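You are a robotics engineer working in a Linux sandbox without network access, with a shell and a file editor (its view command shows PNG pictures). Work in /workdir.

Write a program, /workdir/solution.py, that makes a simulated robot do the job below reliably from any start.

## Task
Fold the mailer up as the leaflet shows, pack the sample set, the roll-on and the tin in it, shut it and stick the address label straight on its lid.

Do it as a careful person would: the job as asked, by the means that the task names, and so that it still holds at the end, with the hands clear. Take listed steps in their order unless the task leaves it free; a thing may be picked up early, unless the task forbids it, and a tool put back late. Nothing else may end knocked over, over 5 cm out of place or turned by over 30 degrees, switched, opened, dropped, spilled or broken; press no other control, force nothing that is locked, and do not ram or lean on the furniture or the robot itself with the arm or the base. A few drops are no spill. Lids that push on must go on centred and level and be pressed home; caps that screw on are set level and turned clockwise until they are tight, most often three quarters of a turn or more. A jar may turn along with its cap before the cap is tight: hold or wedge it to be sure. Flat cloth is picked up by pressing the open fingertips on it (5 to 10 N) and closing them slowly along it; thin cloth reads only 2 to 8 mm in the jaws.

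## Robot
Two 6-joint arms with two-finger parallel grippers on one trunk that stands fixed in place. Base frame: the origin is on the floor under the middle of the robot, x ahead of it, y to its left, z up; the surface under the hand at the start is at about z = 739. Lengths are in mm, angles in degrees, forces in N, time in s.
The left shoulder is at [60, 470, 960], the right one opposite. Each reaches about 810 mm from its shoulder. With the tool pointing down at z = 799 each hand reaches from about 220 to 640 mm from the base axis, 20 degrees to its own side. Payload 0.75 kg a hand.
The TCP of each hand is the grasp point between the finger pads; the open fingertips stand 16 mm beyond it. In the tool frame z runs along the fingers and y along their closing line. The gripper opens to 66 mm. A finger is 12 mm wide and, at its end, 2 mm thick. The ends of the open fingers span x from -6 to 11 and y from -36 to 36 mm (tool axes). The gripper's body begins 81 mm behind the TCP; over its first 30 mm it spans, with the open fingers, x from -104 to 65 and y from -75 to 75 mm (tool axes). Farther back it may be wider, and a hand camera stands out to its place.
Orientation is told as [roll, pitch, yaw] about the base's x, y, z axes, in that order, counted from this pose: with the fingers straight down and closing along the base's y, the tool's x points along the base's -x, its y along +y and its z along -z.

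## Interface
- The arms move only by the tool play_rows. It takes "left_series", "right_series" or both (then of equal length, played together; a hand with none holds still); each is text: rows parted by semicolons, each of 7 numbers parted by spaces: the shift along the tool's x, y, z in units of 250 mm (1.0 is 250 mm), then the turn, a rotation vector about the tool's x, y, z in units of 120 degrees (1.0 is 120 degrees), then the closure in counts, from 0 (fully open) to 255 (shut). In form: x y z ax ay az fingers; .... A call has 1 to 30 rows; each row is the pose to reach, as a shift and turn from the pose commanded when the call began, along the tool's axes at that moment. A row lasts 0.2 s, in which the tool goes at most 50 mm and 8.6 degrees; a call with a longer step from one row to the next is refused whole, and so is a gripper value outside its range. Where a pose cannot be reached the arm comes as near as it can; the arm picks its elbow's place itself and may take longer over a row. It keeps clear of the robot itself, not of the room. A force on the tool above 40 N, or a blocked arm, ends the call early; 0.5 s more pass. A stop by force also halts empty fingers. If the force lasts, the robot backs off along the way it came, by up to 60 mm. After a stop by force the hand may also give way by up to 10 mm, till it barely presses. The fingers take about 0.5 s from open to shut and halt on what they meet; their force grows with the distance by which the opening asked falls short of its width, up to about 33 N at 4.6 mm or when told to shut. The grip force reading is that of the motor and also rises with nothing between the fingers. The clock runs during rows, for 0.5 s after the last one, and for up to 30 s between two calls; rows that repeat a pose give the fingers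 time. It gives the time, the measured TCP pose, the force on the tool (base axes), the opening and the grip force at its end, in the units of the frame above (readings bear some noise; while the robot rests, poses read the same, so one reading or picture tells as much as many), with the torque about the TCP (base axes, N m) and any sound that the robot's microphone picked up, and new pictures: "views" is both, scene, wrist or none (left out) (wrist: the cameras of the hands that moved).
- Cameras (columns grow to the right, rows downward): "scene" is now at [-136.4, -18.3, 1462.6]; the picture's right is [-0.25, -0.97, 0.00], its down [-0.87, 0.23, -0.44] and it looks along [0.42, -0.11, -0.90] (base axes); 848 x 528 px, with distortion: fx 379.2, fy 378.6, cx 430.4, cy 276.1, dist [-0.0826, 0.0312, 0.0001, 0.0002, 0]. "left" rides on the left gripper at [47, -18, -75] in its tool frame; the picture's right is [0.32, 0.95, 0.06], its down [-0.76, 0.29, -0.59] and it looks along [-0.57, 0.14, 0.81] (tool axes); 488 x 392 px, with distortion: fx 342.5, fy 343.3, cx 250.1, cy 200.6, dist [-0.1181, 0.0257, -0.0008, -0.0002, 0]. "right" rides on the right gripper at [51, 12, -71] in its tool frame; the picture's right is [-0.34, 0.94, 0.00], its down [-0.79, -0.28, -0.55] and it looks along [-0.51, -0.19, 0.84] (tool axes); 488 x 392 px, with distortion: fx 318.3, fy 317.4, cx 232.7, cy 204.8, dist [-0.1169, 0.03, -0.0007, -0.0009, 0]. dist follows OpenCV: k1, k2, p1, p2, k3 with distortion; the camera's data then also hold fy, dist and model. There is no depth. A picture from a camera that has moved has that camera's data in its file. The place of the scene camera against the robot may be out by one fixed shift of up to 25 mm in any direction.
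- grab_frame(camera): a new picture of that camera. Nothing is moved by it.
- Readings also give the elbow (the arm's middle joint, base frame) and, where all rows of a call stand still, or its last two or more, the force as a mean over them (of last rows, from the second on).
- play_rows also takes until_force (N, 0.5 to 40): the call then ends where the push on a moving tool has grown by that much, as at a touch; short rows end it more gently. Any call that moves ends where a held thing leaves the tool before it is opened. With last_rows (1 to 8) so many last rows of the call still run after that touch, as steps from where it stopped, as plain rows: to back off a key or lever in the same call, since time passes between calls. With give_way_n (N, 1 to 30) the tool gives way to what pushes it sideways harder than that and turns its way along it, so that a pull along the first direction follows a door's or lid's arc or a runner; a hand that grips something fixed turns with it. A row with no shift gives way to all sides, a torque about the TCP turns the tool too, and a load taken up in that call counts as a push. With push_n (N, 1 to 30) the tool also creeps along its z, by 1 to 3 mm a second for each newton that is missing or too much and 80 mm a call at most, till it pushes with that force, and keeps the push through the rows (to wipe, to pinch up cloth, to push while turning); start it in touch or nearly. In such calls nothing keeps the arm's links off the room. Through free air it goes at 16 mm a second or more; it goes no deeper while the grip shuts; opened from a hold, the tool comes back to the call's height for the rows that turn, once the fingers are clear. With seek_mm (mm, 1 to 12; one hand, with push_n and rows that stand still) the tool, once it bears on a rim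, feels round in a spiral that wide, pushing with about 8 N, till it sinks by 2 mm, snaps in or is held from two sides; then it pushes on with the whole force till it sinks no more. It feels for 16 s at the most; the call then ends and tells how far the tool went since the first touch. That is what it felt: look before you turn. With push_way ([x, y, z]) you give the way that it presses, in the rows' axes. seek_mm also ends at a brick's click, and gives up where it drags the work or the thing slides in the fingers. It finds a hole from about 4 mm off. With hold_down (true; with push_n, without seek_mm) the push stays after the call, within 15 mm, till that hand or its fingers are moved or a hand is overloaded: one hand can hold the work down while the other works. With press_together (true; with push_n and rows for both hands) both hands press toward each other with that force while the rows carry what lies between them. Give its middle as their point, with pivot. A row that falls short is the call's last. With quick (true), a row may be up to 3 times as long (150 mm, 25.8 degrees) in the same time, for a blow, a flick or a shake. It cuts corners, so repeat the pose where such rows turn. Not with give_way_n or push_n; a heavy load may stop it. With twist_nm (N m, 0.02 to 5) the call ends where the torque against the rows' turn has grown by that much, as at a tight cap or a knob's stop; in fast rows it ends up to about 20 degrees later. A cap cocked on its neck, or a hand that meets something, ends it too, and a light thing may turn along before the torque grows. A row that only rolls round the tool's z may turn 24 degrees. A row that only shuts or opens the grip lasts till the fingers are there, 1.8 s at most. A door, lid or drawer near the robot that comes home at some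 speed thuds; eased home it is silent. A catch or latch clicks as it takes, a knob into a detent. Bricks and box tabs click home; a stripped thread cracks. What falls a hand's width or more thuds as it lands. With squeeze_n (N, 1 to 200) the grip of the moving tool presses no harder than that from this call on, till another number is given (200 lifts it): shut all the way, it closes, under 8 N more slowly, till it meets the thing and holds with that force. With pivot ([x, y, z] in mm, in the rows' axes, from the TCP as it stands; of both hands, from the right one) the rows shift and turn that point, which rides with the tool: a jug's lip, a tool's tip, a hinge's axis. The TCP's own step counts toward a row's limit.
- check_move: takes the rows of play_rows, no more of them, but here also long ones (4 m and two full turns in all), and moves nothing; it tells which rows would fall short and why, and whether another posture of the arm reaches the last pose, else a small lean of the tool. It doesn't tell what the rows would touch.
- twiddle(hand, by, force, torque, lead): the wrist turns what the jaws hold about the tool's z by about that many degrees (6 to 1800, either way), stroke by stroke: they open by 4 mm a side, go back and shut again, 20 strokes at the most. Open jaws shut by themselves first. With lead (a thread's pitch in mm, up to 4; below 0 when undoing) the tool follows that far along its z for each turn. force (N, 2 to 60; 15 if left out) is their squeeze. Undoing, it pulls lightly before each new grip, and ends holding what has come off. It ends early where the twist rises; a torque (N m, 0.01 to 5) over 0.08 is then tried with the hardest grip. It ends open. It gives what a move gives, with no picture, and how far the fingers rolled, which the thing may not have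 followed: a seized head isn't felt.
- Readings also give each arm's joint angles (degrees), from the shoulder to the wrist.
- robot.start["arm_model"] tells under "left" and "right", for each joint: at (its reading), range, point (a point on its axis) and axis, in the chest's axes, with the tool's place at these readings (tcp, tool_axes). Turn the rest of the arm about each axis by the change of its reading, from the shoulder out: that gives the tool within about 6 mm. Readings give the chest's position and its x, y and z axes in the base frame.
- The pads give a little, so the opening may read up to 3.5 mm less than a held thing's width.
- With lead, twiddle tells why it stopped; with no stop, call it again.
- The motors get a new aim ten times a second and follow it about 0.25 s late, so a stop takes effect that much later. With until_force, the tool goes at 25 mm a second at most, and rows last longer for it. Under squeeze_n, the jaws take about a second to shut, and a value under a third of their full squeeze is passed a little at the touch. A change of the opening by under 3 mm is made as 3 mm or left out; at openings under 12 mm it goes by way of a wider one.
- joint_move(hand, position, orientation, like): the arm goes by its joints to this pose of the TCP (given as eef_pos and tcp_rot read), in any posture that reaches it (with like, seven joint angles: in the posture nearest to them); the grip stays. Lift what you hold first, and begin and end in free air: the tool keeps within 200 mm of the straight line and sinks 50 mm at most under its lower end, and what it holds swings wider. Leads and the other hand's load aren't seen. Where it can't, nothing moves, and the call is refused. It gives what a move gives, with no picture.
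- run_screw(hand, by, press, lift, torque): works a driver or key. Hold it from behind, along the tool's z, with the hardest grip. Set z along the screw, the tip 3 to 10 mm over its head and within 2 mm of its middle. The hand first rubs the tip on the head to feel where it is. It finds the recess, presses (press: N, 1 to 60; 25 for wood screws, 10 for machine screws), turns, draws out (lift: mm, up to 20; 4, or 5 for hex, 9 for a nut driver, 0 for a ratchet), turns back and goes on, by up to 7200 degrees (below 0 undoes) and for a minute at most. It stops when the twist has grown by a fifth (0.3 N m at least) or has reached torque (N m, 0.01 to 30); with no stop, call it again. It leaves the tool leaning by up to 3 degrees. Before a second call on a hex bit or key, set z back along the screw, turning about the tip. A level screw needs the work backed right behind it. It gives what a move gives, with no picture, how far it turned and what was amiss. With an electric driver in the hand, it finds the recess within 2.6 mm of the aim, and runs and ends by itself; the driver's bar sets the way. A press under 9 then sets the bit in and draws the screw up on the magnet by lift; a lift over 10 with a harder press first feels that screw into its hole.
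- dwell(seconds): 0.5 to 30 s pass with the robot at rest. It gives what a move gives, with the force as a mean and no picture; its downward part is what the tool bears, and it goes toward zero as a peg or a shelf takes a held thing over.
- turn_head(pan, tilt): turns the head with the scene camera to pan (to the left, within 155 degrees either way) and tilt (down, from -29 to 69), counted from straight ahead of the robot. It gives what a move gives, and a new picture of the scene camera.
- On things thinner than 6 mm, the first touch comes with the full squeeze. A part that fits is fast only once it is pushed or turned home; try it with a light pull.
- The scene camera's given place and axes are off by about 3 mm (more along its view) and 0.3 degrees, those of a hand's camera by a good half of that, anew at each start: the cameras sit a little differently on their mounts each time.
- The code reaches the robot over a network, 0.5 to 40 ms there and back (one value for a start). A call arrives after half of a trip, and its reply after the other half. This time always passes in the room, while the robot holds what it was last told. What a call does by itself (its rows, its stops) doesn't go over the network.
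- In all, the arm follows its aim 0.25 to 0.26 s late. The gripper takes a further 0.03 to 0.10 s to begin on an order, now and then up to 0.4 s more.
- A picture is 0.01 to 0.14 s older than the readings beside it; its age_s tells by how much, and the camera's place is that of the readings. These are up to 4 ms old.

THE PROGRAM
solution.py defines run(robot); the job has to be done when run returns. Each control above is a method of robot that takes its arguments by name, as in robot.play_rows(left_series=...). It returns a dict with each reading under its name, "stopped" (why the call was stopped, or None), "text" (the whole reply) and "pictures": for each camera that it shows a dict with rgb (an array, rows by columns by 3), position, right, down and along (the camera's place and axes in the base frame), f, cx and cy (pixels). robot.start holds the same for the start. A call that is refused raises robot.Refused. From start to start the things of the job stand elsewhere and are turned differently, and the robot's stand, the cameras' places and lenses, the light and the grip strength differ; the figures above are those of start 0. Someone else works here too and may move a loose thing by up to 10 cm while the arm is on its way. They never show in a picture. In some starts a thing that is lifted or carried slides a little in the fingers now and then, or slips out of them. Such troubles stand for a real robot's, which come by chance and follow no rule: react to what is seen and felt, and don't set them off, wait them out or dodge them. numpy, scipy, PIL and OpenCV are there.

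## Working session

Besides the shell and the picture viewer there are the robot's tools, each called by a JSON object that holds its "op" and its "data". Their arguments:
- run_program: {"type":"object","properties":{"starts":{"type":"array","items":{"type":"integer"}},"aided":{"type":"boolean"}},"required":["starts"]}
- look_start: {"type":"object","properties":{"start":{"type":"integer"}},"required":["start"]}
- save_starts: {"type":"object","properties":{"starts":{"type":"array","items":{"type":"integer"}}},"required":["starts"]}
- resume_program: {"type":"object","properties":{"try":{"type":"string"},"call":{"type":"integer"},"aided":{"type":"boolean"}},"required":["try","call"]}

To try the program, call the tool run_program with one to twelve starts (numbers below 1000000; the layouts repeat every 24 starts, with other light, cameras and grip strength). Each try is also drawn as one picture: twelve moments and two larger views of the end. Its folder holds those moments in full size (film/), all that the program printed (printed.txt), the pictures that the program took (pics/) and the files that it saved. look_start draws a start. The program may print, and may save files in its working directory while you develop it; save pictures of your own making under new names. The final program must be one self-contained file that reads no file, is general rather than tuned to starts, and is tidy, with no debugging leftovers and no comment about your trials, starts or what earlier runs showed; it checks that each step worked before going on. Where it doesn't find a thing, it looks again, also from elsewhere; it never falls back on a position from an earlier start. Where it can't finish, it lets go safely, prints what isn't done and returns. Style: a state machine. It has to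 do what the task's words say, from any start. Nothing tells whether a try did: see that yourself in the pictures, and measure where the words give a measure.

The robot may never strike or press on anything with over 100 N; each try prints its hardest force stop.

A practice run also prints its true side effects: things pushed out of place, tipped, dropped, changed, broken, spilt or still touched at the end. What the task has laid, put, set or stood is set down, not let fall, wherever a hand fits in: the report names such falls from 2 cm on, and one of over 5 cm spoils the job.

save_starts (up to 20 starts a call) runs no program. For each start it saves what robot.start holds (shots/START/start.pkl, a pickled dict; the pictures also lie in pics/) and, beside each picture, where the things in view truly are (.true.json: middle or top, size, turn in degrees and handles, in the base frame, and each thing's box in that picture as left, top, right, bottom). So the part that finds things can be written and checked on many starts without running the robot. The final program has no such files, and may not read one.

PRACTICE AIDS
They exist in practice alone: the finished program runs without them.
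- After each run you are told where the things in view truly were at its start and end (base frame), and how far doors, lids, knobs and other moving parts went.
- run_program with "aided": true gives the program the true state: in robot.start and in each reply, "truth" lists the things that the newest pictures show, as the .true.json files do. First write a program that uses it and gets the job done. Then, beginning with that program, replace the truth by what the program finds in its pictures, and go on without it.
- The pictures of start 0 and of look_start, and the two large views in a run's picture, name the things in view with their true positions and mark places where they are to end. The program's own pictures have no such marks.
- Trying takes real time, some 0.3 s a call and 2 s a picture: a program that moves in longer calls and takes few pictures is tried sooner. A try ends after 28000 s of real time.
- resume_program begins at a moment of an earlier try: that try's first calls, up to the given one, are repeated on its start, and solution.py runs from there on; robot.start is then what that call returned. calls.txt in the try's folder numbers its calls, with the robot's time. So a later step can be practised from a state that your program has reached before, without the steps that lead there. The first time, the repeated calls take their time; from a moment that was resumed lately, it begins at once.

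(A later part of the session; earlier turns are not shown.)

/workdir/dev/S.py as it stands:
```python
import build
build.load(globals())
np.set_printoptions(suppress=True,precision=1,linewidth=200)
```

```bash
cd /workdir; dev/last; cat $(dev/last)/out.txt
```

```text
/workdir/runs/018_start0

1 2s <module>:2 (309 -64 0 y-14.0 t0)5 free push 0,0,0 tip [ 326.7 -110.5    9.2] F 1,0,2 box [309.0, -64.0] -104.0
7 touch push 0,0,-5 tip [ 325.7 -112.3    2.6] F -1,0,8 box [309.0, -63.0] -104.0
9  push 0,0,-12 tip [ 325.6 -112.2    2.5] F 0,-2,17 box [309.0, -63.0] -104.0
11  push 3,-2,-12 tip [ 325.7 -112.5    2.4] F -4,3,14 box [309.0, -63.0] -104.0
13  push 5,-3,-12 tip [ 326.  -112.8    2.5] F -3,6,16 box [309.0, -63.0] -104.0
15  push 8,-5,-12 tip [ 331.1 -116.9    2.5] F -7,2,14 box [314.0, -67.0] -104.0
17  push 0,0,-12 tip [ 331.8 -116.6    2.4] F 5,1,15 box [315.0, -68.0] -104.0
19 unload push 0,0,0 tip [ 334.6 -115.6    4.6] F -1,-1,-2 box [315.0, -68.0] -104.0
21 up push 0,0,0 tip [ 334.2 -114.6   12. ] F 3,4,-3 box [315.0, -68.0] -104.0
26 free push 0,0,0 tip [ 333.9 -113.9   11.1] F 0,1,2 box [315.0, -68.0] -104.0
28 touch push 0,0,-5 tip [ 333.  -115.4    2.6] F 0,1,10 box [315.0, -68.0] -104.0
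30  push 0,0,-24 tip [ 332.9 -115.2    2.3] F 5,5,22 box [315.0, -68.0] -104.0
32  push -3,2,-24 tip [ 332.8 -115.     2.3] F 8,2,24 box [315.0, -68.0] -104.0
34  push -5,3,-24 tip [ 332.7 -114.7    2.3] F 11,3,25 box [315.0, -68.0] -104.0
36  push -8,5,-24 tip [ 332.6 -114.5    2.2] F 13,1,24 box [315.0, -68.0] -104.0
38  push 0,0,-24 tip [ 333.  -115.2    2.3] F 1,5,26 box [315.0, -68.0] -104.0
40 unload push 0,0,0 tip [ 334.9 -114.     4.2] F 0,0,-3 box [315.0, -68.0] -104.0
42 up push 0,0,0 tip [ 334.4 -113.2   11.8] F 2,2,-4 box [315.0, -68.0] -104.0
47 free push 0,0,0 tip [ 334.3 -113.3   10.8] F 0,1,3 box [315.0, -68.0] -104.0
49 touch push 0,0,-5 tip [ 333.1 -114.8    2.5] F 1,1,7 box [315.0, -68.0] -104.0
51  push 0,0,-24 tip [ 333.1 -114.6    2.2] F 4,3,23 box [315.0, -68.0] -104.0
53  push 2,3,-24 tip [ 333.2 -114.7    2.5] F -4,-5,18 box [315.0, -68.0] -104.0
55  push 3,5,-24 tip [ 334.1 -112.3    2.7] F 1,-2,12 box [316.0, -66.0] -104.0
57  push 5,8,-24 tip [ 334.9 -110.5    2.7] F -2,-5,12 box [317.0, -64.0] -104.0
59  push 0,0,-24 tip [ 334.3 -111.4    2.3] F 2,5,22 box [316.0, -65.0] -104.0
61 unload push 0,0,0 tip [ 335.4 -110.4    3.1] F 0,0,-3 box [316.0, -65.0] -104.0
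63 up push 0,0,0 tip [ 335.7 -109.8   12.2] F 1,2,-4 box [316.0, -65.0] -104.0
```

```bash
cd /workdir; ls dev dev/src; wc -l dev/src/*.py dev/*.py
```

```text
dev:
S.py
__pycache__
blank.py
build.py
cal0.pkl
clr.py
core.py
d1.py
d2.py
des.py
ed.py
exp.py
harness.py
l0.py
l1.py
lab.py
last
loader.py
mont.py
o1
o2
q1.py
q2.py
q3.py
sim.py
src
t1.py
t2.py
t3.py
t4.py
t5.py
t6.py
t7.py
t8.py
top.py

dev/src:
10_core.py
20_mailer.py
30_motion.py
60_hands.py
  173 dev/src/10_core.py
   81 dev/src/20_mailer.py
  212 dev/src/30_motion.py
  269 dev/src/60_hands.py
    3 dev/S.py
   74 dev/blank.py
    5 dev/build.py
   33 dev/clr.py
  154 dev/core.py
   15 dev/d1.py
    8 dev/d2.py
   45 dev/des.py
   19 dev/ed.py
    9 dev/exp.py
   88 dev/harness.py
    8 dev/l0.py
   13 dev/l1.py
  146 dev/lab.py
   10 dev/loader.py
   15 dev/mont.py
    7 dev/q1.py
   11 dev/q2.py
   13 dev/q3.py
  138 dev/sim.py
   19 dev/t1.py
   18 dev/t2.py
   14 dev/t3.py
   25 dev/t4.py
   27 dev/t5.py
   35 dev/t6.py
   13 dev/t7.py
   13 dev/t8.py
   18 dev/top.py
 1731 total
```

```bash
cd /workdir/dev; cat src/10_core.py src/20_mailer.py
```

```text
import math
from dataclasses import dataclass, field, replace

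import cv2
import numpy as np
from scipy.ndimage import map_coordinates
from scipy.optimize import least_squares
from scipy.spatial.transform import Rotation

SIDES = {"left": 1, "right": -1}
TOOL_DOWN = np.diag([-1.0, 1.0, -1.0])
OTHER = {"left": "right", "right": "left"}
FULL_OPENING = 66.0
FINGERTIP = 16.0


# ---------------------------------------------------------------- geometry

def vec(*values):
    return np.array(values, float)


def unit(v):
    v = np.asarray(v, float)
    return v / np.linalg.norm(v)


def turn(axis, degrees):
    if isinstance(axis, str):
        axis = np.eye(3)["xyz".index(axis)]
    return Rotation.from_rotvec(unit(axis) * math.radians(degrees)).as_matrix()


def pose(position=(0, 0, 0), axes=None):
    T = np.eye(4)
    T[:3, 3] = position
    if axes is not None:
        T[:3, :3] = axes
    return T


def inverse(T):
    return pose(-T[:3, :3].T @ T[:3, 3], T[:3, :3].T)


def apply(T, points):
    return np.asarray(points, float) @ T[:3, :3].T + T[:3, 3]


def rotvec(R):
    return Rotation.from_matrix(R).as_rotvec(degrees=True)


def from_rotvec(v):
    return Rotation.from_rotvec(v, degrees=True).as_matrix()


def blend(A, B, t):
    swing = rotvec(A[:3, :3].T @ B[:3, :3])
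    return pose(A[:3, 3] * (1 - t) + B[:3, 3] * t, A[:3, :3] @ from_rotvec(swing * t))


def gap(A, B):
    """Distance (mm) and angle (degrees) between two poses."""
    return np.linalg.norm(A[:3, 3] - B[:3, 3]), np.linalg.norm(rotvec(A[:3, :3].T @ B[:3, :3]))


def wrap(degrees, period=360.0):
    return (degrees + period / 2) % period - period / 2


def sin(degrees):
    return math.sin(math.radians(degrees))


def cos(degrees):
    return math.cos(math.radians(degrees))


def heading(direction):
    return math.degrees(math.atan2(direction[1], direction[0]))


def steps(first, last, step):
    return np.linspace(first, last, max(2, math.ceil(abs(last - first) / step) + 1))


def read_pose(reply, side):
    axes = Rotation.from_euler("xyz", reply[side + "_tcp_rot"], degrees=True).as_matrix()
    return pose(reply[side + "_eef_pos"], axes @ TOOL_DOWN)


class Picture:
    """One camera picture with its lens and its place."""

    def __init__(self, data):
        self.rgb = np.ascontiguousarray(data["rgb"], dtype=np.uint8)
        self.K = np.array([[data["f"], 0, data["cx"]], [0, data.get("fy", data["f"]), data["cy"]], [0, 0, 1.0]])
        self.dist = np.array(data.get("dist", np.zeros(5)), float)
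        axes = np.column_stack([data["right"], data["down"], data["along"]])
        self.T = pose(data["position"], Rotation.from_matrix(axes).as_matrix())

    def project(self, points, T=None):
        p = apply(inverse(self.T if T is None else T), points)
        z = np.maximum(p[..., 2], 1.0)
        x, y = p[..., 0] / z, p[..., 1] / z
        k1, k2, p1, p2, _ = self.dist
        r2 = np.minimum(x * x + y * y, 3.0)
        g = 1 + k1 * r2 + k2 * r2 * r2
        xd = x * g + 2 * p1 * x * y + p2 * (r2 + 2 * x * x)
        yd = y * g + p1 * (r2 + 2 * y * y) + 2 * p2 * x * y
        return np.stack([self.K[0, 0] * xd + self.K[0, 2], self.K[1, 1] * yd + self.K[1, 2]], -1)

    def rays(self, pixels):
        pixels = np.asarray(pixels, float)
        stop = (cv2.TERM_CRITERIA_COUNT, 20, 0)
        n = cv2.undistortPointsIter(pixels.reshape(-1, 1, 2), self.K, self.dist, None, None, stop).reshape(-1, 2)
        rays = np.column_stack([n, np.ones(len(n))]) @ self.T[:3, :3].T
        return rays.reshape(pixels.shape[:-1] + (3,))

    def on_level(self, pixels, z):
        rays = self.rays(pixels)
        return self.T[:3, 3] + rays * ((z - self.T[2, 3]) / rays[..., 2:])

    def flatten(self, plane, xs, ys):
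        """The picture laid onto the xy plane of a frame (rows follow x), and where it is valid."""
        gx, gy = np.meshgrid(xs, ys, indexing="ij")
        points = apply(plane, np.stack([gx, gy, np.zeros_like(gx)], -1))
        px = self.project(points).astype(np.float32)
        flat = cv2.remap(self.rgb, px[..., 0], px[..., 1], cv2.INTER_LINEAR)
        return flat, self.holds(px) & ((points - self.T[:3, 3]) @ self.T[:3, 2] > 20)

    def holds(self, px, margin=1):
        h, w = self.rgb.shape[:2]
        return (px[..., 0] >= margin) & (px[..., 0] <= w - 1 - margin) & (px[..., 1] >= margin) & (px[..., 1] <= h - 1 - margin)


class Kinematics:
    """One arm's joints, from the model that the robot gives."""

    def __init__(self, start, side):
        model = start["arm_model"][side]
        chest = pose(start["chest position"], Rotation.from_matrix(np.array(start["chest axes"]).T).as_matrix())
        self.used = [i for i, (lo, hi) in enumerate(model["range"]) if hi > lo]
        self.at = np.array(model["at"])[self.used]
        self.range = np.array(model["range"])[self.used]
        self.points = apply(chest, np.array(model["point"])[self.used])
        self.axes = np.array([unit(chest[:3, :3] @ model["axis"][i]) for i in self.used])
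        self.tool = chest @ pose(model["tcp"], Rotation.from_matrix(np.array(model["tool_axes"]).T).as_matrix())

    def forward(self, q):
        """The tool's pose, and each joint's point and axis."""
        M = np.eye(4)
        points, axes = [], []
        for point, axis, angle in zip(self.points, self.axes, np.radians(q - self.at)):
            points.append(apply(M, point))
            axes.append(M[:3, :3] @ axis)
            R = cv2.Rodrigues(axis * angle)[0]
            M = M @ pose(point - R @ point, R)
        return M @ self.tool, np.array(points), np.array(axes)

    def solve(self, T, q):
        """Joint angles near q for a tool pose, and by how much they miss it."""
        q = np.array(q, float)
        for _ in range(60):
            now, points, axes = self.forward(q)
            miss = np.r_[T[:3, 3] - now[:3, 3], 200 * cv2.Rodrigues(T[:3, :3] @ now[:3, :3].T)[0].ravel()]
            if np.linalg.norm(miss) < 0.05:
                break
            J = np.vstack([np.cross(axes, now[:3, 3] - points).T, 200 * axes.T])
            step = np.degrees(np.linalg.solve(J.T @ J + 30 * np.eye(len(q)), J.T @ miss))
            q = np.clip(q + step * min(1, 20 / np.abs(step).max()), *self.range.T)
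        return q, np.linalg.norm(miss)
# ---------------------------------------------------------------- the mailer's shape
# The mailer's own frame has its origin on the table under the middle of the floor,
# x toward the lid, y to the left and z up. Outlines are those of the flat blank.

CARD = 3.0


@dataclass
class Panel:
    parent: str
    hinge: np.ndarray
    outward: np.ndarray
    outline: np.ndarray

    @property
    def length(self):
        return np.ptp(self.outline @ self.outward[:2])

    @property
    def width(self):
        return np.ptp(self.outline @ self.outward[1::-1])

    def point(self, along, radius):
        """The point of the blank at this place along the crease and this far from it."""
        return np.where(self.outward[:2] == 0, along, (self.hinge + radius * self.outward)[:2])

    def swing(self, degrees):
        R = turn(np.cross(self.outward, (0, 0, 1)), degrees)
        return pose(self.hinge - R @ self.hinge, R)


def make_panels():
    def panel(parent, hinge, outward, outline, mirror=(1, 1)):
        outline = np.array(outline, float) * mirror
        if cv2.contourArea(outline.astype(np.float32), True) < 0:
            outline = outline[::-1]
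        return Panel(parent, vec(*vec(*hinge) * mirror, CARD / 2), vec(*vec(*outward) * mirror, 0), outline)

    def across(half):
        return half + [(x, -y) for x, y in half[::-1]]

    def along(half):
        return half + [(-x, y) for x, y in half[::-1]]

    panels = {
        "floor": panel("", (0, 0), (1, 0), across([(-58.8, 98.3), (58.8, 98.3)])),
        "front wall": panel("floor", (-58.8, 0), (-1, 0), across([(-58.8, 95), (-129.8, 95)])),
        "back wall": panel("floor", (58.8, 0), (1, 0), across([(58.8, 95), (129.8, 95)])),
        "lid": panel("back wall", (129.8, 0), (1, 0), across([(129.8, 87), (244.3, 87)])),
        "tuck flap": panel("lid", (244.3, 0), (1, 0), across([(244.3, 82.4), (290, 82.4), (302.5, 75), (308.8, 61)])),
    }
    ear = [(61.5, 95), (61.5, 150), (112, 150), (127, 123), (127.5, 95)]
    wing = [(242, 87), (216, 149), (181, 149), (166, 139.5), (153, 128.3), (142.7, 116.3), (134.5, 101), (131, 87)]
    for side, s in SIDES.items():
        for name, parent, start, half in (("outer wall", "floor", 98.3, [(60.3, 98.3), (60.3, 169.2)]),
                                          ("wall top", side + " outer wall", 169.2, [(56.5, 169.2), (56.5, 176)]),
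                                          ("inner wall", side + " wall top", 176, [(56, 176), (54, 246)])):
            panels[f"{side} {name}"] = panel(parent, (0, start), (0, 1), along(half), (1, s))
        panels[side + " front ear"] = panel("front wall", (61.5, 95), (0, 1), ear, (-1, s))
        panels[side + " back ear"] = panel("back wall", (61.5, 95), (0, 1), ear, (1, s))
        panels[side + " lid wing"] = panel("lid", (198, 87), (0, 1), wing, (1, s))
    return panels


PANELS = make_panels()


@dataclass
class Mailer:
    """Where the mailer lies and how far each of its creases is folded."""

    place: np.ndarray
    folds: dict = field(default_factory=lambda: dict.fromkeys(PANELS, 0.0))

    def folded(self, changes):
        return Mailer(self.place, {**self.folds, **changes})

    def frame(self, name):
        """Takes points of the flat blank to where this panel now has them."""
        panel = PANELS[name]
        return self.frame(panel.parent) @ panel.swing(self.folds[name]) if panel.parent else self.place
```

```bash
cd /workdir/dev; cat src/30_motion.py
```

```text
# ---------------------------------------------------------------- moving the arms

class Trouble(Exception):
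    """A step did not work."""


@dataclass
class Way:
    """A pose of the TCP, with the opening of the jaws and the force that the tool is to exert there."""

    pose: np.ndarray
    opening: float = 0.0
    push: np.ndarray = field(default_factory=lambda: np.zeros(3))

    def carried(self, T):
        return Way(T @ self.pose, self.opening, T[:3, :3] @ self.push)

    def shifted(self, shift):
        return Way(pose(shift) @ self.pose, self.opening)

    def raised(self, height):
        return self.shifted((0, 0, height))

    def withdrawn(self, distance):
        return self.shifted(-distance * self.pose[:3, 2])

    def opened(self, opening):
        return replace(self, opening=opening)

    def pushing(self, force):
        return replace(self, push=np.array(force, float))

    def toward(self, other, t):
        return Way(blend(self.pose, other.pose, t), self.opening + (other.opening - self.opening) * t,
                   self.push + (other.push - self.push) * t)


def attitude(spin=0.0, lean=0.0, toward=0.0):
    """Tool axes: pointing down, spun about the upright, the wrist then leant toward a compass heading."""
    return turn((-sin(toward), cos(toward), 0), lean) @ turn("z", spin) @ TOOL_DOWN


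def fingertip_at(point, axes, opening=0.0, finger=0):
    """The way that puts the end of one finger's pad (-1, +1), or the middle between them (0), on a point."""
    return Way(pose(point, axes) @ pose((0, -finger * opening / 2, -FINGERTIP)), opening)


class Arm:
    """One arm. Aims are true poses over the table; commands lead them by the sag and friction of the joints."""

    SAG = vec(0, 0.28, 0.1, 0, 0, 0)
    SAG_PER_LEVER = vec(0, 3.15, 2.45, 3.0, 1.6, 0)
    FRICTION = vec(0.32, 0.02, 0.36, 0.3, 0.2, 0.35)
    FRICTION_PER_LEVER = vec(0, 1.8, 0.75, 0, 0, 0)
    GIVE = vec(0.8, 0.2, 0.28, 0.7, 1.0, 5.0)

    def __init__(self, start, side):
        self.side = side
        self.joints = Kinematics(start, side)
        self.footing = np.eye(4)
        self.offsets = np.zeros(6)
        self.camera_fix = np.eye(4)
        self.read(start)
        self.command = self.reading
        self.aim = Way(self.reading, self.opening)

    def read(self, reply):
        self.reading = read_pose(reply, self.side)
        self.q = self.joints.solve(self.reading, np.array(reply[self.side + "_joint angles"])[self.joints.used])[0]
        self.force = np.array(reply[self.side + "_force"])
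        self.opening = reply[self.side + "_opening"]

    @property
    def pose(self):
        return self.footing @ self.joints.forward(self.q + self.offsets)[0]

    @property
    def lag(self):
        return self.pose[:3, 3] - self.aim.pose[:3, 3]

    def angles_for(self, T, near):
        q, miss = self.joints.solve(inverse(self.footing) @ T, near + self.offsets)
        return q - self.offsets, miss

    def lead(self, q, push):
        """How far the command has to lead each joint to stand at q, and how much more to move it."""
        tool, points, axes = self.joints.forward(q)
        speeds = np.cross(axes, tool[:3, 3] - points) / 1000
        wrist = np.cross(axes, points[4] - points)[:, 2] / 1000 * (np.arange(6) < 3)
        lever = (wrist + speeds[:, 2]) / 2
        return (self.SAG + self.SAG_PER_LEVER * lever + self.GIVE * (speeds @ push),
                self.FRICTION + self.FRICTION_PER_LEVER * np.abs(lever))

    def commands(self, ways):
        q = self.q
        lead, friction = self.lead(q, self.aim.push)
        sense = np.clip((self.joints.solve(self.command, q)[0] - lead - q) / friction, -1, 1)
        before = self.angles_for(self.aim.pose, q)[0] + lead
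        commands = []
        for way in ways:
            q, miss = self.angles_for(way.pose, q)
            if miss > 2:
                raise Trouble(f"the {self.side} arm does not reach {way.pose[:3, 3].round()}")
            lead, friction = self.lead(q, way.push)
            sense = np.clip(sense + (q + lead - before) / 0.12, -1, 1)
            before = q + lead
            low, high = self.joints.range.T
            commands.append(self.joints.forward(np.clip(before + friction * sense, low + 1, high - 1))[0])
        return commands

    def posture_for(self, ways):
        """The joint angles at the first of these ways from which all of them are followed with the most room."""
        best = (-np.inf, None)
        for wrist in ((0, 50, 0), (0, 50, 120), (0, 50, -120), (0, -40, 0), (0, -40, 120), (0, -40, -120)):
            q = first = self.angles_for(ways[0].pose, vec(45, 35, 85, *wrist))[0]
            room = 20.0
            for way in in_rows({self.side: ways}, {self.side: ways[0]}, 400, 20)[self.side]:
                previous, (q, miss) = q, self.angles_for(way.pose, q)
                low, high = self.joints.range.T
                room = min(room, (q - low).min() - miss, (high - q).min() - miss, 80 - np.abs(q - previous).max())
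            if room > 1:
                best = max(best, (room - np.abs(first - self.q).max() / 40, first), key=lambda entry: entry[0])
        if best[1] is None:
            raise Trouble(f"the {self.side} arm has no posture for {ways[-1].pose[:3, 3].round()}")
        return best[1]


def in_rows(paths, starts, speed, swing=6.5):
    """Cuts the paths of one or both hands, way by way in step, into rows of 0.2 s."""
    rows = {side: [] for side in paths}
    last = dict(starts)
    for i in range(max(map(len, paths.values()))):
        goal = {side: path[min(i, len(path) - 1)] for side, path in paths.items()}
        count = 1
        for side in paths:
            distance, angle = gap(last[side].pose, goal[side].pose)
            count = max(count, math.ceil(distance / (0.2 * speed) - 0.01), math.ceil(angle / swing - 0.01))
        for side in paths:
            rows[side] += [last[side].toward(goal[side], (k + 1) / count) for k in range(count)]
        last = goal
    return rows


class Rig:
    """Both arms, and the calls that move them."""

    def __init__(self, robot):
        self.robot = robot
        self.arms = {side: Arm(robot.start, side) for side in SIDES}
        self.reply = robot.start

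    def call(self, control, **arguments):
        try:
            self.reply = getattr(self.robot, control)(**arguments)
        except self.robot.Refused as refusal:
            raise Trouble(f"{control} was refused: {refusal}") from None
        for side, arm in self.arms.items():
            if side + "_eef_pos" in self.reply:
                arm.read(self.reply)
        return self.reply

    def wait(self, seconds):
        self.call("dwell", seconds=seconds)

    def move(self, side, *ways, speed=160, **options):
        self.move_both({side: ways}, speed, **options)

    def move_both(self, paths, speed=160, **options):
        aims = in_rows(paths, {side: self.arms[side].aim for side in paths}, speed)
        commands = {side: [Way(T, way.opening) for T, way in zip(self.arms[side].commands(ways), ways)]
                    for side, ways in aims.items()}
        starts = {side: Way(self.arms[side].command, self.arms[side].aim.opening) for side in paths}
        rows = in_rows(commands, starts, 240, 8.4)
        for first in range(0, len(rows[next(iter(rows))]), 30):
            self.play({side: ways[first:first + 30] for side, ways in rows.items()}, options)
        for side, ways in aims.items():
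            self.arms[side].aim = ways[-1]

    def play(self, rows, options):
        series = {}
        for side, ways in rows.items():
            lines = []
            for way in ways:
                step = inverse(self.arms[side].command) @ way.pose
                numbers = np.r_[step[:3, 3] / 250, rotvec(step[:3, :3]) / 120]
                closure = round(255 * (1 - np.clip(way.opening / FULL_OPENING, 0, 1)))
                lines.append(" ".join(f"{number:.6f}" for number in numbers) + f" {closure}")
            series[side + "_series"] = ";".join(lines)
        reply = self.call("play_rows", **series, **options)
        stopped = reply["stopped"] or next((key for key in reply if "out of reach" in key), None)
        for side, ways in rows.items():
            arm = self.arms[side]
            arm.command = arm.reading if stopped else ways[-1].pose
            arm.aim = Way(arm.pose, ways[-1].opening)
        if stopped:
            raise Trouble(f"the move was stopped: {stopped}")

    def swing(self, side, ways):
        """Goes through free air to the first of these ways, in a posture that suits all of them."""
        arm = self.arms[side]
        q = arm.posture_for(ways)
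        q = q + arm.lead(q, np.zeros(3))[0]
        command = arm.joints.forward(q)[0]
        like = np.zeros(7)
        like[arm.joints.used] = q
        orientation = Rotation.from_matrix(command[:3, :3] @ TOOL_DOWN).as_euler("xyz", degrees=True)
        reply = self.call("joint_move", hand=side, position=command[:3, 3].tolist(), orientation=orientation.tolist(),
                          like=like.tolist())
        if reply["stopped"]:
            arm.command, arm.aim = arm.reading, Way(arm.pose, arm.aim.opening)
            raise Trouble(f"the move was stopped: {reply['stopped']}")
        arm.command, arm.aim = command, Way(ways[0].pose, arm.aim.opening)
```

```bash
cd /workdir/dev; cat src/60_hands.py; cat harness.py
```

```text
# ---------------------------------------------------------------- handwork on the mailer

CREASE_STIFFNESS = 0.024


def spring_force(name, fold, rest, radius):
    """About how hard a panel pushes back, at this distance from its crease."""
    return CREASE_STIFFNESS * PANELS[name].width * np.clip(fold - rest, 0, 8 + 0.4 * fold) / radius


def on_face(mailer, name, point, axes, gap=0.0):
    """The shut fingertips against the outer face of a panel, at a point of the blank. The axes are in the mailer's frame."""
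    frame, axes = mailer.frame(name), mailer.place[:3, :3] @ axes
    bulge = np.abs(frame[:3, 2] @ axes) @ (6, 2, 0)
    return fingertip_at(apply(frame, (*point, -bulge - gap)), axes)


def astride(way, frame, gap):
    """Keeps the leading fingertip of this way where it is, and opens the jaws till the other is behind a panel."""
    axes, tip = way.pose[:3, :3], apply(way.pose, (0, 0, FINGERTIP))
    slope = axes[:, 1] @ frame[:3, 2]
    opening = np.clip((apply(inverse(frame), tip)[2] + gap) / abs(slope), 0, FULL_OPENING)
    return fingertip_at(tip, axes, opening, np.sign(slope)).pushing(way.push)


def pinching(mailer, name, point, spin, opening=0.0, skew=0.0):
    """The fingers on both faces of a panel, pointing at its crease, with their ends on a point of the blank."""
    axes = turn("z", skew) @ attitude(spin, 90, heading(PANELS[name].outward))
    return fingertip_at((*point, CARD / 2), axes, opening).carried(mailer.frame(name))


class Handwork:
    """The motions that fold the mailer. Ways are drawn up in the mailer's frame."""

    def __init__(self, rig, eyes):
        self.rig = rig
        self.arms = rig.arms
        self.eyes = eyes

    @property
    def mailer(self):
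        return self.eyes.mailer

    def tip(self, point, axes, opening=0.0, finger=0):
        return fingertip_at(point, axes, opening, finger).carried(self.mailer.place)

    def station(self, side, way):
        """The same attitude at the hand's waiting place, where it has room to turn."""
        return Way(pose((360, self.mailer.place[1, 3] + SIDES[side] * 260, 230), way.pose[:3, :3]), way.opening)

    def prepare(self, side, *ways):
        self.rig.swing(side, [self.station(side, ways[0]), *ways])

    def leave(self, side, *ways):
        last = ways[-1] if ways else self.arms[side].aim
        self.rig.move(side, *ways, self.station(side, last))

    def hold_down(self, side, point, axes, force=18, opening=0.0):
        way = self.tip((*point, CARD), axes, opening)
        self.prepare(side, way.raised(100), way)
        self.touch_down({side: way}, force)

    def touch_down(self, ways, force):
        """Sets the fingertips down and presses from where they have come to rest."""
        self.rig.move_both({side: [way.raised(110), way.raised(12), way.raised(4), way.raised(1.5), way.raised(1.5).pushing((0, 0, -5))]
                            for side, way in ways.items()})
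        self.rig.move_both({side: [Way(self.arms[side].pose, way.opening).pushing((0, 0, -force))] for side, way in ways.items()})

    def let_up(self, side):
        way = self.arms[side].aim
        self.leave(side, way.raised(5), way.raised(110))

    def flap_finger(self, name, along, spin, rake=0.0):
        """Gives the ways of the outer open finger at a flap's free edge: by fold, distance beyond the edge and lean."""
        panel = PANELS[name]
        finger = int(np.sign(attitude(spin)[:, 1] @ panel.outward))

        def way(fold, beyond, lean, opening=FULL_OPENING):
            point = apply(panel.swing(fold), (*panel.point(along, panel.length + beyond), 0))
            return self.tip(point, attitude(spin, lean, heading(panel.outward)) @ turn("y", -rake), opening, finger)

        return way

    def crank(self, side, finger):
        """Lifts a flat flap off the table by friction on its edge."""
        arm = self.arms[side]

        def inward(fold):
            return unit(finger(fold, 0, 15).pose[:3, 3] - finger(fold, 1, 15).pose[:3, 3])

        outside = finger(0, 7, 15)
        self.rig.move(side, outside.raised(110), outside.raised(10), outside.raised(3), outside.raised(1).pushing((0, 0, -5)))
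        table = 1 + arm.lag[2]
        self.rig.move(side, outside.raised(table), finger(0, -3, 15).raised(table).pushing(4 * inward(0)), speed=12)
        edge = -3 - arm.lag @ inward(0)
        arc = [finger(fold, edge, 15 + fold / 8).raised(table).pushing(6 * inward(fold)) for fold in steps(2, 42, 4)]
        self.rig.move(side, *arc, speed=60)

    def push_over(self, name, finger, far, stiffness=1.0):
        """The ways by which the finger that has cranked a flap up goes on to fold it over."""
        ways = []
        for fold in steps(48, far, 6):
            beyond, lean, opening = (np.interp(fold, (42, 80, 160), values) for values in ((0, -15, -15), (20, 22, 35), (66, 34, 34)))
            force = stiffness * spring_force(name, fold, 0, PANELS[name].length + beyond)
            ways.append(finger(fold, beyond, lean, opening).pushing(force * self.mailer.folded({name: fold}).frame(name)[:3, 2]))
        return ways

    def slide_blank(self, goal):
        """Slides the blank over the table with a fingertip of each hand."""
        start = self.mailer.place
        holds = {side: self.tip((20, s * 135, CARD), attitude(0, 0, s * 100)) for side, s in SIDES.items()}
        for side, way in holds.items():
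            self.prepare(side, way)
        self.touch_down(holds, 6)
        stages = [blend(start, goal, t) @ inverse(start) for t in np.linspace(0, 1, 7)]
        paths = {}
        for side, arm in self.arms.items():
            ways = [arm.aim.carried(T) for T in stages]
            paths[side] = [b.pushing(b.push + 2.5 * unit(b.pose[:3, 3] - a.pose[:3, 3])) for a, b in zip(ways, ways[1:])]
        self.rig.move_both(paths, speed=50)
        self.rig.move_both({side: [way.carried(stages[-1]).raised(height) for height in (5, 100)] for side, way in holds.items()})
        self.rig.move_both({side: [self.station(side, arm.aim)] for side, arm in self.arms.items()})

    def lift_back_wall(self):
        wing = "left lid wing"

        def grip(back):
            mailer = self.mailer.folded({"back wall": back, "lid": 2, wing: np.interp(back, (0, 60), (48, 15))})
            force = spring_force("back wall", back, 0, 71) * mailer.frame("back wall")[:3, 2]
            return pinching(mailer, wing, (198, 124), 0).pushing(force)

        self.hold_down("right", (198, 0), attitude(0, 30, -120))
        finger = self.flap_finger(wing, 198, 0, 6)
        lift = [grip(back) for back in steps(0, 86, 6)]
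        self.prepare("left", finger(0, 7, 15), *lift)
        self.crank("left", finger)
        self.rig.move("left", finger(42, 8, 25), finger(25, 12, 30), finger(8, 12, 38), speed=60)
        if self.eyes.observe().folds[wing] < 8:
            raise Trouble("the wing did not come up")
        self.rig.move("left", finger(6, 6, 40), finger(7, -7, 40), finger(17, -14, 40), finger(32, -20, 40), finger(46, -25, 40),
                      lift[0].opened(8), lift[0], speed=50)
        self.let_up("right")
        self.hold_down("right", (-20, 70), attitude(90, 35, -90), 18, FULL_OPENING)
        self.rig.move("left", *lift, speed=80)
        self.rig.wait(7)
        self.rig.move("left", *[way.pushing((0, 0, 0)) for way in lift[:8:-1]], lift[9].withdrawn(0).opened(40), speed=80)
        self.leave("left", self.arms["left"].aim.withdrawn(50))
        self.let_up("right")

    def overfold_back_wall(self, far=162):
        name = "back wall"
        rest = self.mailer.folds[name]

        def behind(fold, gap=0.0):
            axes = attitude(*(np.interp(fold, (100, 165), values) for values in ((-130, -160), (65, 20), (68, 45))))
            mailer = self.mailer.folded({name: fold})
            way = on_face(mailer, name, (119, 80), axes, gap)
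            return way.pushing(mailer.frame(name)[:3, 2] * spring_force(name, fold, rest, 60) * (gap == 0))

        start = behind(max(rest, 72), 10)
        over = [behind(fold) for fold in steps(max(rest, 72), far, 6)]
        self.prepare("left", start.withdrawn(90), *over)
        self.rig.move("left", start.withdrawn(90), start)
        self.rig.move("left", *over, speed=80)
        self.rig.wait(7)
        self.leave("left", *[behind(fold, 1) for fold in steps(far, 80, 10)], behind(80, 10).withdrawn(90))
        self.let_up("right")

    def fold_front_wall(self, far=162):
        name = "front wall"
        self.hold_down("left", (-15, 165), attitude(90, 24, 75), 18, FULL_OPENING)
        finger = self.flap_finger(name, 0, 90, 10)
        over = self.push_over(name, finger, far)
        self.prepare("right", finger(0, 7, 15), *over)
        self.crank("right", finger)
        self.rig.move("right", *over, speed=80)
        self.rig.wait(7)
        back = [finger(fold, -15, 25, 34) for fold in steps(far, 85, 10)]
        self.leave("right", *back, back[-1].raised(60))
        self.let_up("left")

    def roll_ways(self, name, along, radius, far, axes):
        """One finger folds a flap over while the other comes to back the panel that it hangs on."""
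        panel, rest = PANELS[name], self.mailer.folds[name]

        def way(fold, gap=0.0):
            mailer = self.mailer.folded({name: fold})
            force = spring_force(name, fold, rest, radius) * mailer.frame(name)[:3, 2] * (gap == 0)
            backing = mailer.frame(panel.parent)
            force -= min(0, force @ backing[:3, 2]) * backing[:3, 2]
            leading = on_face(mailer, name, panel.point(along, radius), axes(fold), gap).pushing(force)
            return astride(leading, backing, np.interp(fold, (30, 80, 110, 135), (0, 9, 9, 0)) + gap)

        return way, [way(fold) for fold in steps(rest, far, 7)]

    def fold_ear(self, side, end, far=138):
        s, e = SIDES[side], {"front": -1, "back": 1}[end]
        name = f"{side} {end} ear"
        rest = self.mailer.folds[name]
        spins, leans, towards = {"front": ((-75, -75), (50, 57), (114, 93)), "back": ((-66, -84), (54, 63), (62, 84))}[end]

        def axes(fold):
            spin, lean, toward = (np.interp(fold, (0, 90), values) for values in (spins, leans, towards))
            return attitude(s * spin, lean, s * toward)

        way, over = self.roll_ways(name, e * 104, 27, far, axes)
        start = way(rest, 10)
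        self.prepare(side, start.withdrawn(60), *over)
        self.rig.move(side, start.withdrawn(60), start)
        self.rig.move(side, *over, speed=80)
        self.rig.wait(7)
        self.leave(side, way(120, 4), way(100, 4), way(90, 10), way(90, 10).withdrawn(70))

    def fold_side(self, side):
        s = SIDES[side]
        outer, top, inner = (f"{side} {part}" for part in ("outer wall", "wall top", "inner wall"))
        finger = self.flap_finger(inner, -10, 180)
        over = self.push_over(inner, finger, 135, 0.5)

        def way(raised, rolled, lean, gap=0.0):
            mailer = self.mailer.folded({outer: raised, top: rolled / 2, inner: rolled / 2})
            leading = on_face(mailer, inner, PANELS[inner].point(-15, 48), attitude(180, lean, s * 90) @ turn("y", 8), gap)
            force = self.mailer.place[:3, 1] * -s * np.interp(raised + rolled, (60, 160, 220), (0, 2, 0))
            return leading.pushing(force), mailer.frame(outer)

        up = [way(raised, 62, 45 - raised / 9)[0] for raised in steps(0, 90, 6)]
        down = [astride(*way(90, rolled, np.interp(rolled, (62, 110, 160), (35, 22, 0))), np.interp(rolled, (62, 90, 130), (10, 6, 0)))
                for rolled in steps(68, 180, 7)]
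        start = way(0, 45, 45, 10)[0]
        self.prepare(side, finger(0, 7, 15), *over, start, *up, *down)
        self.crank(side, finger)
        self.rig.move(side, *over, speed=80)
        self.rig.wait(2)
        self.rig.move(side, finger(100, -15, 25, 34), finger(70, -5, 25, 34), finger(60, 25, 30, 34), way(0, 45, 45, 10)[0].withdrawn(40))
        self.rig.move(side, start, *up, speed=80)
        self.rig.move(side, *down, down[-1].opened(0), speed=60)
        self.leave(side, down[-1].opened(30), down[-1].opened(30).raised(80))

    def bring_forward(self, goal):
        rest = self.mailer.folds["back wall"]

        def grip(place, back):
            mailer = Mailer(place).folded({"back wall": back})
            force = spring_force("back wall", back, rest, 71) * mailer.frame("back wall")[:3, 2]
            return pinching(mailer, "left lid wing", (214, 72), 0, 0, np.interp(back, (40, 135), (8, -26))).pushing(force)

        first = grip(self.mailer.place, rest)
        over = [grip(goal, back) for back in steps(rest, 135, 6)]
        self.prepare("left", first, *over)
        self.rig.move("left", first.withdrawn(100).opened(66), first.opened(66), first)
        self.rig.move("left", first.raised(8), over[0].raised(8), over[0], speed=60)
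        self.eyes.observe()
        self.hold_down("right", (-15, -160), attitude(90, 45, -90), 16, FULL_OPENING)
        over = [grip(self.mailer.place, back) for back in steps(rest, 135, 6)]
        self.rig.move("left", *over, speed=80)
        self.rig.wait(7)
        back = [grip(self.mailer.place, back).withdrawn(0) for back in steps(135, 78, 8)]
        self.rig.move("left", *back, back[-1].opened(66), speed=80)
        self.leave("left", self.arms["left"].aim.withdrawn(100))

    def hold_front_wall(self, side):
        s = SIDES[side]
        way = pinching(self.mailer.folded({"front wall": 90}), "front wall", (-102, s * 35), -s * 90, 0, s * -25)
        self.prepare(side, way.raised(60), way)
        self.rig.move(side, way.raised(60).opened(50), way.opened(50), way, way.pushing((0, 0, -12)))

    def let_go(self, side):
        way = self.arms[side].aim.raised(0)
        self.leave(side, way, way.opened(40), way.opened(40).raised(60))
# tracing and truth stand-ins (development only)
from S import *
import sys, pickle
def short(n): return ''.join(w[0] for w in n.split()) if ' ' in n else n
def show(M):
    P=M.place; return '(%.0f %.0f %.0f y%.1f t%.0f) '%(*P[:3,3],heading(P[:3,0]),np.degrees(np.arccos(min(1,P[2,2]))))+' '.join('%s:%.0f'%(short(n),a) for n,a in M.folds.items() if abs(a)>1.5)
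def iv(v): return ','.join('%.0f'%x for x in np.round(v)+0.)
class TRig(Rig):
    def __init__(s,robot):
        s.n=0; s.truth={}; s.tz=None; s.last={}; s.quiet=False; s.local=type(robot).__name__=='Fake'; super().__init__(robot); s.note(robot.start)
    def note(s,r):
        for t in r.get('truth',[]): s.truth[t['name']]=t
        if s.tz is None and 'mailer' in s.truth: s.tz=s.truth['mailer']['centre'][2]-1.5
    def real(s):
        if s.local: return s.robot.mailer()
        m=s.truth['mailer']; M=Mailer(pose(vec(*m['centre'])-(0,0,s.tz+1.5),turn('z',m['yaw']+90)@turn('x',m['tilt'])))
        for n,t in s.truth.items():
            if 'now' in t and n[7:] in PANELS: M.folds[n[7:]]=t['now']
        return M
    keep=None
    def call(s,c,**a):
        if not s.local:
            with open('states.pkl','ab') as g: pickle.dump(dict(n=s.n,arms=s.arms,truth=s.truth,tz=s.tz,keep=s.keep() if s.keep else None),g)
        r=super().call(c,**a); s.n+=1; s.note(r)
        if s.quiet or c=='grab_frame': return r
        f=sys._getframe(1)
        while '30_motion' in f.f_code.co_filename or 'harness' in f.f_code.co_filename: f=f.f_back
        o='%d %.0fs %s:%d'%(s.n,r.get('time_s',0),f.f_code.co_name,f.f_lineno); M=s.real() if s.local or 'mailer' in s.truth else None
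        for h,arm in s.arms.items():
            if h+'_series' in a: s.pend.append(h)
        if M is not None:
            now={'place':show(M).split(')')[0]+')',**{short(n):'%s:%.0f'%(short(n),round(v)+0.) for n,v in M.folds.items()}}
            o+=' '+' '.join(v for k,v in now.items() if s.last.get(k,k+':0')!=v); s.last=now
        if s.local: o+=' | '+' '.join('%s=%.0f'%kv for kv in s.robot.touch.items() if kv[1]>.05 and not abs(kv[1]-s.was.get(kv[0],0))<.35*kv[1]); s.was=dict(s.robot.touch); o=o+' '+r['text']; s.robot.touch={}
        else:
            ex={k:r[k] for k in r if not k.startswith(('left_','right_','chest','head','time','text','truth','pictures','stops','stopped')) and 'allow a turn' not in k}
            if ex: o+=' '+str(ex)
        if r.get('stopped'): o+=' STOPPED '+r['stopped']
        if c=='joint_move': o+=' q '+iv(s.arms[a['hand']].q)
        print('\n'+o,end=''); return r
    pend=[]; was={}
    split=0; after=None
    def move_both(s,paths,*a,**k):
        n=max(map(len,paths.values()))
        if s.split and n>s.split+1:
            for i in range(0,n,s.split):
                s.move_both({h:p[i:i+s.split] or p[-1:] for h,p in paths.items()},*a,**k)
                if s.after: s.after(list(paths)[0])
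            return
        try: super().move_both(paths,*a,**k)
        finally:
            if not s.quiet:
                for h in paths: arm=s.arms[h]; print(' [%s lag %s F %s o%.0f]'%(h[0].upper(),iv(arm.lag),iv(arm.force),arm.opening),end='')
class TrueEyes:
    def __init__(s,rig): s.rig=rig; s.k=0; s.observe()
    def observe(s,*a,**k):
        if not s.rig.local: s.snap('scene')
        M=s.rig.real(); M.place=pose((*M.place[:2,3],0),turn('z',heading(M.place[:3,0]))); s.mailer=M; return M
    def snap(s,cam):
        if s.rig.local: return
        d=s.rig.call('grab_frame',camera=cam)['pictures'][cam]; n='k_%03d_%s'%(s.rig.n,cam)
        pickle.dump(dict(pic=d,cam=cam,truth=dict(s.rig.truth),arms={h:dict(pose=a.pose,reading=a.reading,q=a.q,opening=a.opening) for h,a in s.rig.arms.items()}),open(n+'.pkl','wb')); cv2.imwrite(n+'.png',d['rgb'][...,::-1])
def start0(rig):
    CAL={'left':(vec(-0.18,0.24,-0.24,0.61,0.76,0.56),vec(-1.88,0.2,-2.5,0.37,-0.06,0.04)),'right':(vec(-0.07,-0.62,0.73,-1.3,1.73,-1.97),vec(-3.71,-6.01,1.76,0.14,-0.09,-0.05))}
    B0=pose([309,-64,739.3],turn('z',-14))
    for h,c in CAL.items(): a=rig.arms[h]; a.offsets=c[0]; a.footing=pose((0,0,-739.3))@B0@inverse(B0@pose(c[1][:3],from_rotvec(c[1][3:]))); a.aim=Way(a.pose,a.opening)
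def local(**k):
    import sim
    f=sim.Fake(**k); rig=TRig(f)
    for a in rig.arms.values(): a.footing=pose((0,0,-sim.TZ)); a.aim=Way(a.pose,66)
    return f,rig,Handwork(rig,TrueEyes(rig))
def qrange(f):
    for h in SIDES: q=np.array(f.qlog[h]); print('\n',h,q.min(0).round(),q.max(0).round(),'min|j5|',abs(q[:,4]).min().round(),end='')
def qs(arm,ways,seed=(0,50,0),every=1):
    import copy
    a=copy.copy(arm); a.joints=copy.copy(arm.joints); a.joints.range=arm.joints.range.copy(); a.joints.range[[3,5]]=(-999,999); q=vec(45,35,85,*seed); o=[]
    for i,w in enumerate(ways):
        q,m=a.angles_for(w.pose,q)
        if i%every==0 or i==len(ways)-1: o.append(iv(q)+('!%.0f'%m if m>1 else ''))
    print(arm.side,'  '.join(o))

def resume(robot,run,n):
    with open(f'/workdir/runs/{run}/states.pkl','rb') as g:
        while True:
            d=pickle.load(g)
            if d['n']==n: break
    rig=TRig.__new__(TRig); rig.__dict__.update(robot=robot,arms=d['arms'],reply=robot.start,n=n,truth=d['truth'],tz=d['tz'],last={},quiet=False,local=False,kept=d['keep']); rig.note(robot.start)
    return rig
```

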